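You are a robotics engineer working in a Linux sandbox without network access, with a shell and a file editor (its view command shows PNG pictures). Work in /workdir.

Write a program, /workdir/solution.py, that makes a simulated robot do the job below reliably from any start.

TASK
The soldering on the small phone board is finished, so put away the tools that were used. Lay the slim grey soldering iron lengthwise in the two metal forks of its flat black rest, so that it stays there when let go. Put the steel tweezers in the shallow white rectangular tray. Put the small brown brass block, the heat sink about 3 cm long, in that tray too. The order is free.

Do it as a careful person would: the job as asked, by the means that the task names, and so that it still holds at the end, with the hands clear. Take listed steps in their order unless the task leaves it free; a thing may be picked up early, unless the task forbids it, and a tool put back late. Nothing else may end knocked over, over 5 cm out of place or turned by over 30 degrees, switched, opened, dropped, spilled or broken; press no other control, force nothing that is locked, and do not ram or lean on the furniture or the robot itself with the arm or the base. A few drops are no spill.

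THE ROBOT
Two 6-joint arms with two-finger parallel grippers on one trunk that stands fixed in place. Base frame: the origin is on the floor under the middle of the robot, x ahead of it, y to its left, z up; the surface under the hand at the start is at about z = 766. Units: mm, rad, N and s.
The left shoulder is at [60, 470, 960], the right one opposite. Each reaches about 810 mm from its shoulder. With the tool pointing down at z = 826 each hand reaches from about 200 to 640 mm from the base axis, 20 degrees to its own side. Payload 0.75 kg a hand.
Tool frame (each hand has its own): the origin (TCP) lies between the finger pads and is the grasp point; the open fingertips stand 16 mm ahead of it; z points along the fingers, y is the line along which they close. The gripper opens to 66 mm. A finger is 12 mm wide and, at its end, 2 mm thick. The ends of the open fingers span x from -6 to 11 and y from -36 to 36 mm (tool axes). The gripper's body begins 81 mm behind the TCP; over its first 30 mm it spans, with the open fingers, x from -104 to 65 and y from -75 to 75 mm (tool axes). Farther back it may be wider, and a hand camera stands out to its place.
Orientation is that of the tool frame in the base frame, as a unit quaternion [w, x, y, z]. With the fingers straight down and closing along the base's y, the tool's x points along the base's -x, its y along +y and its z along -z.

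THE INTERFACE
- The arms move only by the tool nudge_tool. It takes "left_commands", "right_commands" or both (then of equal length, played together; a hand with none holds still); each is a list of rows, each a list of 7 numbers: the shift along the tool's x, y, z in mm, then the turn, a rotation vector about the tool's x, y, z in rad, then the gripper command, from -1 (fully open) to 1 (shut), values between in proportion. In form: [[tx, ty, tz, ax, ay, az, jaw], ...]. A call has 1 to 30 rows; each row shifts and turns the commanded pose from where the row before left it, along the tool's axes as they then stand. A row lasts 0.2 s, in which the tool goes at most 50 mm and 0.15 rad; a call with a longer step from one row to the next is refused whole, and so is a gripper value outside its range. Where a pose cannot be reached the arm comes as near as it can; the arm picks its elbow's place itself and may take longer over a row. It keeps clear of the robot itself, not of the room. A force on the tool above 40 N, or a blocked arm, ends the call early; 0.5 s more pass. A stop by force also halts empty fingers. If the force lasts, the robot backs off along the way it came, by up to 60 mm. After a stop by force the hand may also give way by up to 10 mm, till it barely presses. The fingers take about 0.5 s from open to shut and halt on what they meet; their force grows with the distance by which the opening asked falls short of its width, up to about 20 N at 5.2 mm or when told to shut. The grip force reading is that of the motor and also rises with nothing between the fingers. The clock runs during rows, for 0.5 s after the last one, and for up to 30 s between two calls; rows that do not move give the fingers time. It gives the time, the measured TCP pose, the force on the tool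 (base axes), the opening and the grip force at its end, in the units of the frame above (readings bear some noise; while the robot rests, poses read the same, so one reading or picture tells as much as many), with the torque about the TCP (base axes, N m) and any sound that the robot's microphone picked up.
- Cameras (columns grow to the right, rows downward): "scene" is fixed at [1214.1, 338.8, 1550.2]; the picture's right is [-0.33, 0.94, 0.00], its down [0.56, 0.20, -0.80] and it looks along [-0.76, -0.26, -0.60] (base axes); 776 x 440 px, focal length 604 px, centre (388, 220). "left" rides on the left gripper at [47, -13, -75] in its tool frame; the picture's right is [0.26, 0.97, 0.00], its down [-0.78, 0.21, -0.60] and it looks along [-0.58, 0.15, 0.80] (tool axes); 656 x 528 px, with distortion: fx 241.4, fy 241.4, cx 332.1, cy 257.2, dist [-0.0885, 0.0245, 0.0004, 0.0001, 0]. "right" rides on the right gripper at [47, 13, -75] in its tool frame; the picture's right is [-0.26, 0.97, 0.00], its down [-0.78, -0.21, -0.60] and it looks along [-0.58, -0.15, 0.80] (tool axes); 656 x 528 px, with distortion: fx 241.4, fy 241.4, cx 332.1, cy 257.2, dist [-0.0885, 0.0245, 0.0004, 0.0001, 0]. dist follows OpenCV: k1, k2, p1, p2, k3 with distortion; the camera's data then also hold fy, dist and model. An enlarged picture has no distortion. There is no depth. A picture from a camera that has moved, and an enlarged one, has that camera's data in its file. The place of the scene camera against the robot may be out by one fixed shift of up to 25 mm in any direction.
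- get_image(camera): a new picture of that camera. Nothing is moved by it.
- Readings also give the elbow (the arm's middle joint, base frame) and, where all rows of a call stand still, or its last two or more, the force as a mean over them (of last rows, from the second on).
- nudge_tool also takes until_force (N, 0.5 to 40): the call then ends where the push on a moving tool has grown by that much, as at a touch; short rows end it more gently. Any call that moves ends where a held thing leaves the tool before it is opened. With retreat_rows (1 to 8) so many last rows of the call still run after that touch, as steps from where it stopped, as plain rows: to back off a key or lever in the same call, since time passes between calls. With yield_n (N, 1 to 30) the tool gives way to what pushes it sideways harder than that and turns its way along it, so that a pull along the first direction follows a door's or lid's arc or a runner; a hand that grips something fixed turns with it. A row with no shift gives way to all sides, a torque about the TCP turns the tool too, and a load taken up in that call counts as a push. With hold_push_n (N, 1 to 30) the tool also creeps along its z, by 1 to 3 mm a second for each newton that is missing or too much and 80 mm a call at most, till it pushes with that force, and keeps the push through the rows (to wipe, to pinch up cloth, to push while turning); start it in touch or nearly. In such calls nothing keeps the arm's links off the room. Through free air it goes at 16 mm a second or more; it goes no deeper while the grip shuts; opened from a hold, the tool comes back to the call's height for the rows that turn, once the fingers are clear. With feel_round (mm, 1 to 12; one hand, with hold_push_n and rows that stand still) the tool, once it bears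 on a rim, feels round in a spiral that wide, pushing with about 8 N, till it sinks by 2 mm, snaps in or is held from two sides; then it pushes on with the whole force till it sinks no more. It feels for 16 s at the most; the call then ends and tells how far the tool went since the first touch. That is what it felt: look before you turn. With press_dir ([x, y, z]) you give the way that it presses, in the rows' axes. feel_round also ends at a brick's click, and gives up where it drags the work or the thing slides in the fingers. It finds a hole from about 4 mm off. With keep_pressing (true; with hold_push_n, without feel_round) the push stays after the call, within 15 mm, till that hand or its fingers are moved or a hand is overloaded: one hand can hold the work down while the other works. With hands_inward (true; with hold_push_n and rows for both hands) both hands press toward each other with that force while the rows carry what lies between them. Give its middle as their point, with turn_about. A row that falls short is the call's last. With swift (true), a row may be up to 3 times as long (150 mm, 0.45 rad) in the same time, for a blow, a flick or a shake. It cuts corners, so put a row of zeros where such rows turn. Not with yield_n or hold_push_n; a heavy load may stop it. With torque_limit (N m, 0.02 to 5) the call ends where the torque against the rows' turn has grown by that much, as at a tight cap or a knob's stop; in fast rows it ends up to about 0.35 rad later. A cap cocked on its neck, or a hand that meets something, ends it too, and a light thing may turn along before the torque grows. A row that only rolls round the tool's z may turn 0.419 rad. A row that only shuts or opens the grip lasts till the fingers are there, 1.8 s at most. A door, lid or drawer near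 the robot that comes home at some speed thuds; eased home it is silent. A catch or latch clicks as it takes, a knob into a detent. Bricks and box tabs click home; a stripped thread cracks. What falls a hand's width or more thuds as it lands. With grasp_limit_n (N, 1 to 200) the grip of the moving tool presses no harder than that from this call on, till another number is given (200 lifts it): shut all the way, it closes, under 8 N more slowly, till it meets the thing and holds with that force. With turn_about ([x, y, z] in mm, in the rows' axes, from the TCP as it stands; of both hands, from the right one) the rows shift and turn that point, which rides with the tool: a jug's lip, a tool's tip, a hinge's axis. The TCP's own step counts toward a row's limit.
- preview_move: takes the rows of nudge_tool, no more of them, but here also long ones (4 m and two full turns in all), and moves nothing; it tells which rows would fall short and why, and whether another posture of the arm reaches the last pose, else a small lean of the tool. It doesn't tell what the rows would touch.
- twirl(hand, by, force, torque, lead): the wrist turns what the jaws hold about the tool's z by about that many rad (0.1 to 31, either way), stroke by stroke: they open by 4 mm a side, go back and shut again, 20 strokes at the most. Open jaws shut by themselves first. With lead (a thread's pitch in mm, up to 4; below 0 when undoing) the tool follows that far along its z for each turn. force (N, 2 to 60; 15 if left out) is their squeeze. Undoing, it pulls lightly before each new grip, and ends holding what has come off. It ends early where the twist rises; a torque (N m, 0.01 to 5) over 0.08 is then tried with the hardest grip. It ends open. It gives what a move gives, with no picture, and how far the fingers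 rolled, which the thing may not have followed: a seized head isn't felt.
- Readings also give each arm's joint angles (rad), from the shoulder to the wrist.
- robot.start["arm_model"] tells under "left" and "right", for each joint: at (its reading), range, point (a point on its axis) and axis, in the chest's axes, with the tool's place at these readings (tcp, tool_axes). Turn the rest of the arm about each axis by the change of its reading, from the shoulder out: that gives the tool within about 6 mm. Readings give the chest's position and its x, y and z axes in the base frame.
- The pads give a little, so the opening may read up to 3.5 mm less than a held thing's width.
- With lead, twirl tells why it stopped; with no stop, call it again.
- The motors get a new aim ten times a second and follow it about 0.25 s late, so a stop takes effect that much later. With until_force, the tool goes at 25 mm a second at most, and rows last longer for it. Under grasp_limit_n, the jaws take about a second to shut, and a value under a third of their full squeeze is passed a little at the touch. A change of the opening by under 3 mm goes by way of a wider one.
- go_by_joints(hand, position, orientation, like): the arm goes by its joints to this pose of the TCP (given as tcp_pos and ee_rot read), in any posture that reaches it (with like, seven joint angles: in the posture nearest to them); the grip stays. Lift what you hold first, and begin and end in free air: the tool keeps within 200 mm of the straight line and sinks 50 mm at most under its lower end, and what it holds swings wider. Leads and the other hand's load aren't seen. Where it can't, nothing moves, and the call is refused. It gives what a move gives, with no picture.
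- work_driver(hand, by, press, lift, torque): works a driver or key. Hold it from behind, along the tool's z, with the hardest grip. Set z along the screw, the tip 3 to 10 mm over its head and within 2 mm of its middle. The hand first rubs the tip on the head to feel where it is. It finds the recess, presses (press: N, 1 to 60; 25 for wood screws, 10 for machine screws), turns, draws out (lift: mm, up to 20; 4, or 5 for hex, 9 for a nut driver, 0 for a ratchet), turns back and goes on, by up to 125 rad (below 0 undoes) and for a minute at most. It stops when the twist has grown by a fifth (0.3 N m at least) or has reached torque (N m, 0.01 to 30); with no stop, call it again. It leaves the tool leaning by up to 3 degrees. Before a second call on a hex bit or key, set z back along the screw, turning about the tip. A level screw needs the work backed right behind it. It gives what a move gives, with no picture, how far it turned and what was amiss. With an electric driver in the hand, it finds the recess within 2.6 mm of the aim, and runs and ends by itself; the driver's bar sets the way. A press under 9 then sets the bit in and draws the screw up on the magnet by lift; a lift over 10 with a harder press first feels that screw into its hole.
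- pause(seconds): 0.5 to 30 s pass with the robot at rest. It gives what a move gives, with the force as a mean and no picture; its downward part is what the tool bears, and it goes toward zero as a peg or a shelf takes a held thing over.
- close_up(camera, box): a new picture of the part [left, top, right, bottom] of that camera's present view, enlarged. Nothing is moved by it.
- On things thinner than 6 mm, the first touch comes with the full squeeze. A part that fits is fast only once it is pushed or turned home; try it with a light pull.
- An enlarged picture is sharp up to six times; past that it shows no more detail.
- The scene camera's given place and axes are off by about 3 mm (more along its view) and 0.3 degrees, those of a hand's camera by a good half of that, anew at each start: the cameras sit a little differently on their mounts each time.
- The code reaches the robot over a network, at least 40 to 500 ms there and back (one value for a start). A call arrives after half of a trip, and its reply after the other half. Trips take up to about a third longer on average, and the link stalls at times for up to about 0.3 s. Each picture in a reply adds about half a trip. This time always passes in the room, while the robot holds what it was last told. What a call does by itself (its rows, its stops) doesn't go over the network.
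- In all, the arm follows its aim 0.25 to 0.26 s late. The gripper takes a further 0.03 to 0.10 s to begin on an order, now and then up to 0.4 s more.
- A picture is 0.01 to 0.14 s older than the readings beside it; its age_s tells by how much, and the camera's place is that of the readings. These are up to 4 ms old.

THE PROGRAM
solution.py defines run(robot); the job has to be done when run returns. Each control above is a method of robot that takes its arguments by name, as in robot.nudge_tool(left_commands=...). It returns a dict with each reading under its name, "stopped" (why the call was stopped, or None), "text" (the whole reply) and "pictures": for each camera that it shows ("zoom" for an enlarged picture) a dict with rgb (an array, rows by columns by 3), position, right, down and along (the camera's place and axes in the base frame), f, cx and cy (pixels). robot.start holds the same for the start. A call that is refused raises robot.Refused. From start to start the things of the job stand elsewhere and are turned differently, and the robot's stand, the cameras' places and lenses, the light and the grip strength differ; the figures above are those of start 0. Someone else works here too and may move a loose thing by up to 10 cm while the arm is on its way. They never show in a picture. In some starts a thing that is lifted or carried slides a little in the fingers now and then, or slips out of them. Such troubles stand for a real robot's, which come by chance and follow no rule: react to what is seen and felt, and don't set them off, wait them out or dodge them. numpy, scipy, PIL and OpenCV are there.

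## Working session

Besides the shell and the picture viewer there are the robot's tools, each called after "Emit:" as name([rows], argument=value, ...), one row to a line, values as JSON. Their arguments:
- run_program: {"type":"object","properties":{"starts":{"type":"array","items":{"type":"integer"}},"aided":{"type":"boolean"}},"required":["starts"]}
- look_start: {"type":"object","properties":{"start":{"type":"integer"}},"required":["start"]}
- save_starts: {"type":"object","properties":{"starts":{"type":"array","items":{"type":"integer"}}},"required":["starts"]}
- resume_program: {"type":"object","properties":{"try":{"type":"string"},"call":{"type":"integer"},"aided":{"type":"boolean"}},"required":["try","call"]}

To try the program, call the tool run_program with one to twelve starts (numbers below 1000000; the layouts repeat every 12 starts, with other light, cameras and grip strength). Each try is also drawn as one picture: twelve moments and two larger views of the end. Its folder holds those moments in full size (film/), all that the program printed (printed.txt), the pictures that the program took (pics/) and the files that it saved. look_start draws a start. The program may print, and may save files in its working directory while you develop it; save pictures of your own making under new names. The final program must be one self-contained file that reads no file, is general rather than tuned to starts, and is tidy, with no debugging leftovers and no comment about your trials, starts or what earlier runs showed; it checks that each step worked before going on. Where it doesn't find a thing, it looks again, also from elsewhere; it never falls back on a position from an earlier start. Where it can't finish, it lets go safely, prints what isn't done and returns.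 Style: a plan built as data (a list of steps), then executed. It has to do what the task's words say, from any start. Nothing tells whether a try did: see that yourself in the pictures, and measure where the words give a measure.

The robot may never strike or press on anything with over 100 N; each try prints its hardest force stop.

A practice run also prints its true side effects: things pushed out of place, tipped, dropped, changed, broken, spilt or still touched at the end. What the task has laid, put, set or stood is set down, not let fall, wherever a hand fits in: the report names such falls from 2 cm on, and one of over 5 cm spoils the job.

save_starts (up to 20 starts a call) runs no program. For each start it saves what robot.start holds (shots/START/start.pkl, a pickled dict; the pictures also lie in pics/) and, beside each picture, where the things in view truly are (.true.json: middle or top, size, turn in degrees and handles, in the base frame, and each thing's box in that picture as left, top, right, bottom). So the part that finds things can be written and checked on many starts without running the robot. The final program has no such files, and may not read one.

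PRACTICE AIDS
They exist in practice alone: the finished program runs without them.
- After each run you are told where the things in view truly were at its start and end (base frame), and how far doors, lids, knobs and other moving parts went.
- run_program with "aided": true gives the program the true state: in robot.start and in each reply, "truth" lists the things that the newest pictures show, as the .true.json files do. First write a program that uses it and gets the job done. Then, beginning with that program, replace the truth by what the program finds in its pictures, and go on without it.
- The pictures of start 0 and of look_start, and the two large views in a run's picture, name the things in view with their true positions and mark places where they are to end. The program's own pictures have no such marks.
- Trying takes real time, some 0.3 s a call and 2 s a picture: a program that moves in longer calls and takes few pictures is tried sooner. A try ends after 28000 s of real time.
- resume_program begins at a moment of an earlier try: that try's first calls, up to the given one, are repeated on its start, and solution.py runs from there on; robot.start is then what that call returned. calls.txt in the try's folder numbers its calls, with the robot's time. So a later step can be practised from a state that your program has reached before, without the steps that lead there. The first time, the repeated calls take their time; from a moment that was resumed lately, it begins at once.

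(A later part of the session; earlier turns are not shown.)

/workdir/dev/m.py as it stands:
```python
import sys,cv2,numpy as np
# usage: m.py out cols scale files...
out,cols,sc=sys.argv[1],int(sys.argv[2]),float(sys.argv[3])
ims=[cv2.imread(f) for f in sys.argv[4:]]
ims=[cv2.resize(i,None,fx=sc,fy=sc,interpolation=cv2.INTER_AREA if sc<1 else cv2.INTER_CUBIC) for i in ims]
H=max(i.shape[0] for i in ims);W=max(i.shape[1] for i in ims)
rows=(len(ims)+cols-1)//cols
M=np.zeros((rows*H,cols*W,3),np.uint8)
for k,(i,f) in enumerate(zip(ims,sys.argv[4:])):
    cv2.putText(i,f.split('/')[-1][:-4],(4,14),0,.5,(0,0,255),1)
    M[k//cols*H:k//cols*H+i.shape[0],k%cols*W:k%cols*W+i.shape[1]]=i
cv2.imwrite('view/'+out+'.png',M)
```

Emit:
run_program(starts=[1,2,4,7], aided=true)

```text
start 1: the program ran to its end; ended at 95 s after 42 calls; force stops 0; side effects: iron rest is still touched; picture: runs/006_start1/film.png
truly, at the start (base frame, mm): soldering iron middle [363.0, -36.0, 776.0], turned -26.0 degrees; iron rest top [446.0, -53.0, 803.0], turned 150.0 degrees; steel tweezers middle [411.0, 148.0, 775.0], turned 173.0 degrees; parts tray top [460.0, 220.0, 770.0], turned -92.0 degrees; brass heat sink middle [597.0, 118.0, 774.0], turned -76.0 degrees; hot air wand middle [382.0, 381.0, 902.0], turned -96.0 degrees; red test plug middle [381.0, 332.0, 811.0], turned -99.0 degrees; tweezer leaf middle [402.0, 150.0, 775.0], turned to -0.0 degrees (shut 0.0, open 10.0); black test plug middle [371.0, 342.0, 805.0], turned -99.0 degrees; meter max button middle [458.0, 312.0, 802.0], slid to -0.0 (shut 0.0, open 2.0); parts tray middle [460.0, 220.0, 774.0], turned -90.0 degrees; meter range dial middle [424.0, 343.0, 802.0], turned to -0.0 degrees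 (shut -120.0, open 120.0); sim holder middle [400.0, 74.0, 772.0], turned -83.0 degrees; phone main board middle [422.0, 82.0, 771.0], turned -83.0 degrees; shield can middle [424.0, 66.0, 772.0], turned -83.0 degrees; multimeter middle [457.0, 336.0, 781.0], turned -99.0 degrees
truly, at the end (base frame, mm): soldering iron middle [363.0, -36.0, 776.0], turned -26.0 degrees; iron rest top [447.0, -48.0, 803.0], turned 151.0 degrees; steel tweezers middle [412.0, 149.0, 775.0], turned 173.0 degrees; parts tray top [460.0, 220.0, 770.0], turned -92.0 degrees; brass heat sink middle [597.0, 118.0, 774.0], turned -76.0 degrees; iron rest middle [459.0, -54.0, 801.0], turned -119.0 degrees; sim holder middle [401.0, 74.0, 772.0], turned -83.0 degrees; shield can middle [424.0, 66.0, 772.0], turned -83.0 degrees; phone main board middle [422.0, 83.0, 771.0], turned -83.0 degrees; dirty usb cable middle [454.0, -117.0, 771.0]; soldering mat middle [514.0, 23.0, 768.0], turned -83.0 degrees; round opening pick middle [446.0, -150.0, 770.0], turned -90.0 degrees; beige usb cable middle [365.0, -141.0, 706.0]; red backing film middle [466.0, -139.0, 770.0], turned -90.0 degrees; red rubbing stone middle [543.0, -18.0, 776.0], turned -82.0 degrees; keypad phone board middle [533.0, 46.0, 771.0], turned -30.0 degrees
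truly, parts that move: tweezer leaf turns from 0 (shut) to 10 (open) degrees: -0 at the start, -0 to -0 on the way, -0 at the end; meter max button slides from 0 (shut) to 2 (open) mm: -0 at the start, -0 to -0 on the way, -0 at the end; meter range dial turns from -120 (shut) to 120 (open) degrees: -0 at the start, -0 to -0 on the way, -0 at the end; iron temperature knob turns from -120 (shut) to 120 (open) degrees: 0 at the start, 0 to 0 on the way, 0 at the end; uv torch button slides from 0 (shut) to 2 (open) mm: -0 at the start, -0 to -0 on the way, -0 at the end
the right arm was held up

start 2: the program ran to its end; ended at 162 s after 64 calls; force stops 0; side effects: iron doesn't lie flat; picture: runs/006_start2/film.png
truly, at the start (base frame, mm): soldering iron middle [362.0, -36.0, 776.0], turned -27.0 degrees; iron rest top [446.0, -51.0, 803.0], turned 151.0 degrees; steel tweezers middle [411.0, 148.0, 775.0], turned 172.0 degrees; parts tray top [460.0, 220.0, 770.0], turned -92.0 degrees; brass heat sink middle [607.0, 94.0, 774.0], turned 35.0 degrees; hot air wand middle [382.0, 381.0, 902.0], turned -96.0 degrees; red test plug middle [381.0, 332.0, 811.0], turned -99.0 degrees; black test plug middle [371.0, 342.0, 805.0], turned -99.0 degrees; meter max button middle [458.0, 312.0, 802.0], slid to -0.0 (shut 0.0, open 2.0); meter range dial middle [424.0, 343.0, 802.0], turned to -0.0 degrees (shut -120.0, open 120.0); iron rest middle [458.0, -57.0, 801.0], turned -119.0 degrees; dirty usb cable middle [454.0, -117.0, 771.0]; round opening pick middle [445.0, -150.0, 770.0], turned -90.0 degrees; meter hold button middle [466.0, 363.0, 798.0], slid to -0.0 (shut 0.0, open 2.0); parts tray middle [460.0, 220.0, 774.0], turned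 -90.0 degrees; multimeter middle [457.0, 336.0, 781.0], turned -99.0 degrees
truly, at the end (base frame, mm): soldering iron middle [451.0, -54.0, 811.0], turned -121.0 degrees; iron rest top [446.0, -50.0, 803.0], turned 151.0 degrees; steel tweezers middle [411.0, 148.0, 775.0], turned 172.0 degrees; parts tray top [460.0, 220.0, 770.0], turned -92.0 degrees; brass heat sink middle [607.0, 94.0, 774.0], turned 35.0 degrees; hot air wand middle [382.0, 381.0, 902.0], turned -96.0 degrees; red test plug middle [381.0, 332.0, 811.0], turned -99.0 degrees; black test plug middle [371.0, 342.0, 805.0], turned -99.0 degrees; glue cap middle [334.0, -259.0, 767.0], turned -93.0 degrees; glue tube middle [392.0, -262.0, 775.0], turned -93.0 degrees; gold usb-c plug middle [388.0, -297.0, 763.0], turned -96.0 degrees; meter range dial middle [424.0, 343.0, 802.0], turned to -0.0 degrees (shut -120.0, open 120.0); black usb-c plug middle [411.0, -238.0, 763.0], turned -86.0 degrees; tweezer leaf middle [402.0, 150.0, 775.0], turned to -0.0 degrees (shut 0.0, open 10.0); charging port board middle [392.0, -318.0, 760.0], turned -90.0 degrees; meter max button middle [458.0, 312.0, 802.0], slid to -0.0 (shut 0.0, open 2.0)
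truly, parts that move: meter max button slides from 0 (shut) to 2 (open) mm: -0 at the start, -0 to -0 on the way, -0 at the end; meter range dial turns from -120 (shut) to 120 (open) degrees: -0 at the start, -0 to -0 on the way, -0 at the end; meter hold button slides from 0 (shut) to 2 (open) mm: -0 at the start, -0 to -0 on the way, -0 at the end; iron temperature knob turns from -120 (shut) to 120 (open) degrees: 0 at the start, 0 to 0 on the way, 0 at the end; tweezer leaf turns from 0 (shut) to 10 (open) degrees: -0 at the start, -0 to -0 on the way, -0 at the end; uv torch button slides from 0 (shut) to 2 (open) mm: -0 at the start, -0 to -0 on the way, -0 at the end

start 4: the program ran to its end; ended at 146 s after 70 calls; force stops 0; side effects: iron doesn't lie flat; picture: runs/006_start4/film.png
truly, at the start (base frame, mm): soldering iron middle [362.0, -36.0, 776.0], turned -27.0 degrees; iron rest top [446.0, -51.0, 803.0], turned 150.0 degrees; steel tweezers middle [411.0, 148.0, 775.0], turned 173.0 degrees; parts tray top [460.0, 220.0, 770.0], turned -92.0 degrees; brass heat sink middle [592.0, 126.0, 774.0], turned 161.0 degrees; hot air wand middle [382.0, 381.0, 902.0], turned -96.0 degrees; red test plug middle [381.0, 332.0, 811.0], turned -99.0 degrees; tweezer leaf middle [402.0, 150.0, 775.0], turned to -0.0 degrees (shut 0.0, open 10.0); black test plug middle [371.0, 342.0, 805.0], turned -99.0 degrees; sim holder middle [400.0, 74.0, 772.0], turned -83.0 degrees; iron rest middle [458.0, -58.0, 800.0], turned -119.0 degrees; phone main board middle [422.0, 82.0, 771.0], turned -83.0 degrees; shield can middle [424.0, 66.0, 772.0], turned -83.0 degrees; meter max button middle [458.0, 312.0, 802.0], slid to -0.0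 (shut 0.0, open 2.0); dirty usb cable middle [454.0, -117.0, 771.0]; parts tray middle [460.0, 220.0, 774.0], turned -90.0 degrees
truly, at the end (base frame, mm): soldering iron middle [454.0, -56.0, 812.0], turned -132.0 degrees; iron rest top [446.0, -51.0, 803.0], turned 150.0 degrees; steel tweezers middle [411.0, 148.0, 775.0], turned 173.0 degrees; parts tray top [460.0, 220.0, 770.0], turned -92.0 degrees; brass heat sink middle [592.0, 126.0, 774.0], turned 161.0 degrees; hot air wand middle [382.0, 381.0, 902.0], turned -96.0 degrees; red test plug middle [381.0, 332.0, 811.0], turned -99.0 degrees; black test plug middle [371.0, 342.0, 805.0], turned -99.0 degrees; glue cap middle [334.0, -259.0, 767.0], turned -93.0 degrees; glue tube middle [392.0, -262.0, 775.0], turned -93.0 degrees; cable tag middle [395.0, -245.0, 762.0], turned -90.0 degrees; gold usb-c plug middle [388.0, -297.0, 763.0], turned -96.0 degrees; meter range dial middle [424.0, 343.0, 802.0], turned to -0.0 degrees (shut -120.0, open 120.0); black usb-c plug middle [411.0, -238.0, 763.0], turned -86.0 degrees; charging port board middle [392.0, -318.0, 760.0], turned -90.0 degrees; tweezer leaf middle [402.0, 150.0, 775.0], turned to -0.0 degrees (shut 0.0, open 10.0)
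truly, parts that move: tweezer leaf turns from 0 (shut) to 10 (open) degrees: -0 at the start, -0 to -0 on the way, -0 at the end; meter max button slides from 0 (shut) to 2 (open) mm: -0 at the start, -0 to -0 on the way, -0 at the end; iron temperature knob turns from -120 (shut) to 120 (open) degrees: 0 at the start, 0 to 0 on the way, 0 at the end; meter range dial turns from -120 (shut) to 120 (open) degrees: -0 at the start, -0 to -0 on the way, -0 at the end; uv torch button slides from 0 (shut) to 2 (open) mm: -0 at the start, -0 to -0 on the way, -0 at the end

start 7: the program ran to its end; ended at 157 s after 80 calls; force stops 0; side effects: none; picture: runs/006_start7/film.png
truly, at the start (base frame, mm): soldering iron middle [363.0, -36.0, 776.0], turned -26.0 degrees; iron rest top [446.0, -51.0, 803.0], turned 150.0 degrees; steel tweezers middle [411.0, 148.0, 775.0], turned 173.0 degrees; parts tray top [460.0, 220.0, 770.0], turned -92.0 degrees; brass heat sink middle [539.0, 139.0, 774.0], turned -108.0 degrees; hot air wand middle [382.0, 381.0, 902.0], turned -96.0 degrees; sim holder middle [400.0, 74.0, 772.0], turned -83.0 degrees; iron rest middle [458.0, -57.0, 800.0], turned -119.0 degrees; shield can middle [424.0, 66.0, 772.0], turned -83.0 degrees; red test plug middle [381.0, 332.0, 811.0], turned -99.0 degrees; phone main board middle [422.0, 82.0, 771.0], turned -83.0 degrees; dirty usb cable middle [454.0, -117.0, 771.0]; round opening pick middle [445.0, -150.0, 770.0], turned -90.0 degrees; black test plug middle [371.0, 342.0, 805.0], turned -99.0 degrees; beige usb cable middle [365.0, -141.0, 706.0]; red backing film middle [465.0, -140.0, 770.0], turned -90.0 degrees
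truly, at the end (base frame, mm): soldering iron middle [431.0, -44.0, 806.0], turned -116.0 degrees; iron rest top [445.0, -51.0, 803.0], turned 150.0 degrees; steel tweezers middle [411.0, 148.0, 775.0], turned 173.0 degrees; parts tray top [460.0, 220.0, 770.0], turned -92.0 degrees; brass heat sink middle [539.0, 139.0, 774.0], turned -108.0 degrees; hot air wand middle [382.0, 381.0, 902.0], turned -96.0 degrees; red test plug middle [381.0, 332.0, 811.0], turned -99.0 degrees; black test plug middle [371.0, 342.0, 805.0], turned -99.0 degrees; glue cap middle [334.0, -259.0, 767.0], turned -93.0 degrees; meter range dial middle [424.0, 343.0, 802.0], turned to -0.0 degrees (shut -120.0, open 120.0); glue tube middle [392.0, -262.0, 775.0], turned -93.0 degrees; tweezer leaf middle [402.0, 150.0, 775.0], turned to -0.0 degrees (shut 0.0, open 10.0); cable tag middle [395.0, -245.0, 762.0], turned -90.0 degrees; meter max button middle [458.0, 312.0, 802.0], slid to -0.0 (shut 0.0, open 2.0); gold usb-c plug middle [388.0, -297.0, 763.0], turned -96.0 degrees; black usb-c plug middle [411.0, -238.0, 763.0], turned -86.0 degrees
truly, parts that move: tweezer leaf turns from 0 (shut) to 10 (open) degrees: -0 at the start, -0 to -0 on the way, -0 at the end; iron temperature knob turns from -120 (shut) to 120 (open) degrees: 0 at the start, 0 to 0 on the way, 0 at the end; meter range dial turns from -120 (shut) to 120 (open) degrees: -0 at the start, -0 to -0 on the way, -0 at the end; meter max button slides from 0 (shut) to 2 (open) mm: -0 at the start, -0 to -0 on the way, -0 at the end; uv torch button slides from 0 (shut) to 2 (open) mm: -0 at the start, -0 to -0 on the way, -0 at the end
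```

```bash
cd /workdir; for s in 2 4; do grep -e variant -e "confirm sold" -e check -e END runs/006_start$s/log.txt | tail -3| sed 's/  */ /g'; done; grep -v -e STEP -e locate -e survey -e "TRUTH [pb]" -e "TRUTH st" runs/006_start7/log.txt | sed 's/  */ /g;s/stroke right//' | cut -c1-150 | tail -n +22 | grep -v miss; grep stroke runs/006_start2/log.txt | sed 's/  */ /g;s/stroke right//' | tail -n +10; P=runs/006_start7/pics; python3 dev/m.py a 2 1 $(ls $P/*.png | tail -2) $(ls runs/006_start1/pics/*.png | tail -2)
```

```text
62 153s confirm soldering iron 0.71 [-5.14 0.2 -1.72 -0.82 -0.07 4.35] [436.93 -53.85 811.97]
62 153s check True [-4.81 -0.27 0.3 -0.01 -0.18 4.27]
64 162s END real 312.749 cpu 46.666
67 137s confirm soldering iron 0.7 [-1.15 1.66 -0.6 -0.8 -0.07 4.32] [447.61 -41.89 812.09]
67 137s check True [-2.21 0.42 0.44 -0.36 -0.12 4.33]
70 146s END real 298.462 cpu 43.628
29 69s confirm soldering iron 0.77 [-0.2 0.07 -0.2 0.07 -0.04 0.02] [352.32 -33.99 776.25]
36 78s confirm soldering iron 0.76 [ 0.04 -0.07 0.01 -0.05 0.02 0.03] [352.36 -34.06 776.26]
43 87s confirm soldering iron 0.77 [ 0.1 -0.1 0.08 -0.04 0.02 0.07] [352.46 -34.16 776.33]
46 93s TRUTH iron rest (458. -58. 800. -119.)
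46 93s at grasp [-0.02 -0.32 1.55 -0. -0. -0. ]
47 96s TRUTH soldering iron (364. -37. 776. -28.)
47 96s TRUTH iron rest (445. -51. 803. 150.)
47 96s TRUTH iron rest (457. -57. 800. -120.)
47 96s closed 13.8
48 98s TRUTH soldering iron (363. -34. 781. -28.)
49 100s TRUTH soldering iron (364. -36. 787. -28.)
50 102s TRUTH soldering iron (364. -36. 788. -28.)
52 102s inspect soldering iron (0.86 0.86 0.86 0.86 0.36 0.4) [0.56 0.29 0.82 0.02 0.09 1.87] [352.97 -33.99 788.57] opening 13.8
52 102s berth 6.965 [-28. 0. 23.06] 0. [431.22 -41.16 820.86] yaw -30 z [-0.03 -0.42 -0.91] span 575 q [-0.82 1.18 0.64 -0.43 1.02 -0.22]
53 106s TRUTH soldering iron (363. -34. 840. -28.)
54 112s TRUTH soldering iron (400. -42. 840. -81.)
55 118s TRUTH soldering iron (431. -44. 837. -121.)
56 120s TRUTH soldering iron (432. -44. 839. -122.)
57 122s TRUTH soldering iron (432. -43. 840. -121.)
59 122s inspect soldering iron (0.79 0.79 0.78 0.79 0.52 0.79) [ 0.35 0.05 1.08 -0.01 -0.84 -1.28] [421.42 -42.68 840.21] opening 13.6
59 122s confirm iron rest 0.56 [-1.2 0.67 0.62 -0.15 -0.78 0.22] [447.78 -56.28 785.38]
60 124s TRUTH soldering iron (432. -44. 829. -124.)
61 126s TRUTH soldering iron (432. -43. 825. -123.)
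62 128s TRUTH soldering iron (431. -43. 824. -123.)
63 129s TRUTH soldering iron (432. -43. 825. -123.)
64 131s TRUTH soldering iron (432. -43. 824. -123.)
65 131s TRUTH soldering iron (432. -42. 824. -123.)
66 131s TRUTH soldering iron (431. -42. 824. -123.)
66 131s inspect soldering iron (0.74 0.75 0.74 0.76 0.62 0.69) [ 2.26 0.04 -0.05 -0. 0.5 -0.22] [419.27 -40.94 823.8 ] opening 13.6
66 131s confirm iron rest 0.55 [ 0.2 0.1 0.3 -0.14 -0.13 0.15] [447.99 -56.18 785.68]
67 134s TRUTH soldering iron (433. -43. 808. -124.)
68 136s TRUTH soldering iron (434. -44. 808. -124.)
69 138s TRUTH soldering iron (434. -44. 809. -124.)
71 138s inspect soldering iron (0.68 0.69 0.63 0.68 0.51 0.69) [-0.73 0.06 0.36 0. -0.19 0.05] [421.97 -42.81 808.59] opening 13.6
71 138s confirm iron rest 0.61 [-0.36 -0.05 -0.3 0.14 0.06 -0.01] [447.63 -56.23 785.39]
72 140s TRUTH soldering iron (434. -43. 809. -124.)
73 142s TRUTH soldering iron (434. -44. 810. -123.)
73 142s at berth [ 0.68 -0.07 3.1 0. 0. 0.01]
74 145s TRUTH soldering iron (431. -44. 806. -116.)
74 145s TRUTH iron rest (456. -57. 800. -120.)
77 148s confirm iron rest 0.6 [ 0.03 -0.01 -0.03 -0.07 0.09 -0.14] [447.66 -56.24 785.35]
77 148s confirm soldering iron 0.65 [-0.43 -0.06 -2.49 -0.56 0.22 6.92] [421.17 -42.84 806.47]
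77 148s check True [ 0.29 -0.07 0.6 0.19 0.48 7.41]
80 157s END real 326.912 cpu 42.258
22 73s  16 [ 1 1 -1 1 1 -1] [-1.9 3.7 -3.3 -1.7 -5.4 0.6] miss [ 2.02 0.65 -0.99]
24 77s  7 [-1 1 1 0 -1 0] [-0.9 1.5 6.5 0.9 -1.2 2.2] miss [-0.95 -1.88 -2.57]
25 79s  3 [-1 1 1 0 0 0] [-0.2 0.6 1.7 -1.6 -1. -1.5] miss [ 0.05 -0.58 -0.77]
28 84s  7 [ 0 1 1 0 -1 -1] [ 0.2 1. -4.3 -1. 7.4 2.6] miss [-0.04 -0.21 0.6 ]
31 88s  6 [ 0 1 1 0 -1 1] [-0.2 -1.3 3.5 0.3 0.5 -6.2] miss [-0.6 -0.94 -0.28]
32 90s  3 [ 0 -1 1 0 0 -1] [-0.1 -0.3 -0.3 -0.2 -3. 1.4] miss [0.5 0.56 0.22]
33 92s  3 [ 0 0 0 0 -1 0] [-0.6 -0.1 -0.7 0.6 -0.9 0.5] miss [0.4 0.26 0.22]
36 95s  5 [ 0 1 0 0 -1 0] [ 0.3 -1. 1.6 -0.8 -3. 2.3] miss [0.12 0.19 0.12]
38 101s  8 [ 0 -1 -1 0 1 0] [ -0.2 -20.6 0.9 0.5 -6.2 2.1] miss [ 2.54 3.55 10.29]
39 104s  7 [ 0 -1 0 0 -1 0] [ 1.1 -5.6 -0.5 -0.7 4.3 4. ] miss [-0.26 0.45 2.99]
40 106s  4 [ 1 -1 0 0 1 1] [ 2.7 -3.5 -3.8 -3.7 4.3 8.8] miss [-0.06 1.25 2.79]
41 108s  4 [ 1 -1 -1 -1 1 1] [-2.2 2.4 -1.9 4.5 -1.9 -7.3] miss [ 0.64 0.35 -0.71]
44 113s  8 [ 0 -1 -1 0 1 0] [-0.7 -0.1 -8.3 0.3 8.7 -0.1] miss [0.74 0.52 2.37]
46 126s  55 [ 1 1 -1 -1 -1 1] [-1.7 -3.9 1.3 -3.8 0.9 -0.5] miss [ 1.06 -1.15 1.72]
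49 130s  5 [-1 1 1 -1 -1 1] [ 0.6 0.1 0.8 -1.5 -7. -5.8] miss [0.59 0.95 0.13]
50 132s  4 [ 1 0 0 0 -1 -1] [-1. 1.3 -0.7 1.8 1.5 -3.5] miss [ 0.09 -0.35 -0.57]
53 137s  9 [-1 1 1 0 -1 -1] [ 0. 1.7 -0.1 1. -3.5 -0.8] miss [ 0.17 0.45 -0.75]
54 139s  3 [ 0 1 0 0 -1 0] [ 0.1 1.1 -1. 0.7 2.6 1.3] miss [-0.33 -0.15 -0.45]
57 144s  5 [ 0 1 1 0 -1 0] [-1. 5.8 -3.7 0.5 -2.1 -0.6] miss [ 0.87 0.28 -1.98]
58 146s  4 [-1 1 -1 0 -1 0] [-1.3 -0.3 4.6 -0.8 2.3 1.4] miss [-0.63 -2.02 -1.48]
60 153s  11 [-1 -1 -1 1 1 -1] [-0.1 4.4 -3.3 -1.7 -2. -1.1] miss [ 0.85 0.52 -1.23]
63 159s  16 [ 1 -1 1 -1 1 -1] [ 3.7 19.1 -8. -2. 2.5 6.5] miss [ 1.44 2.82 -3.6 ]
```

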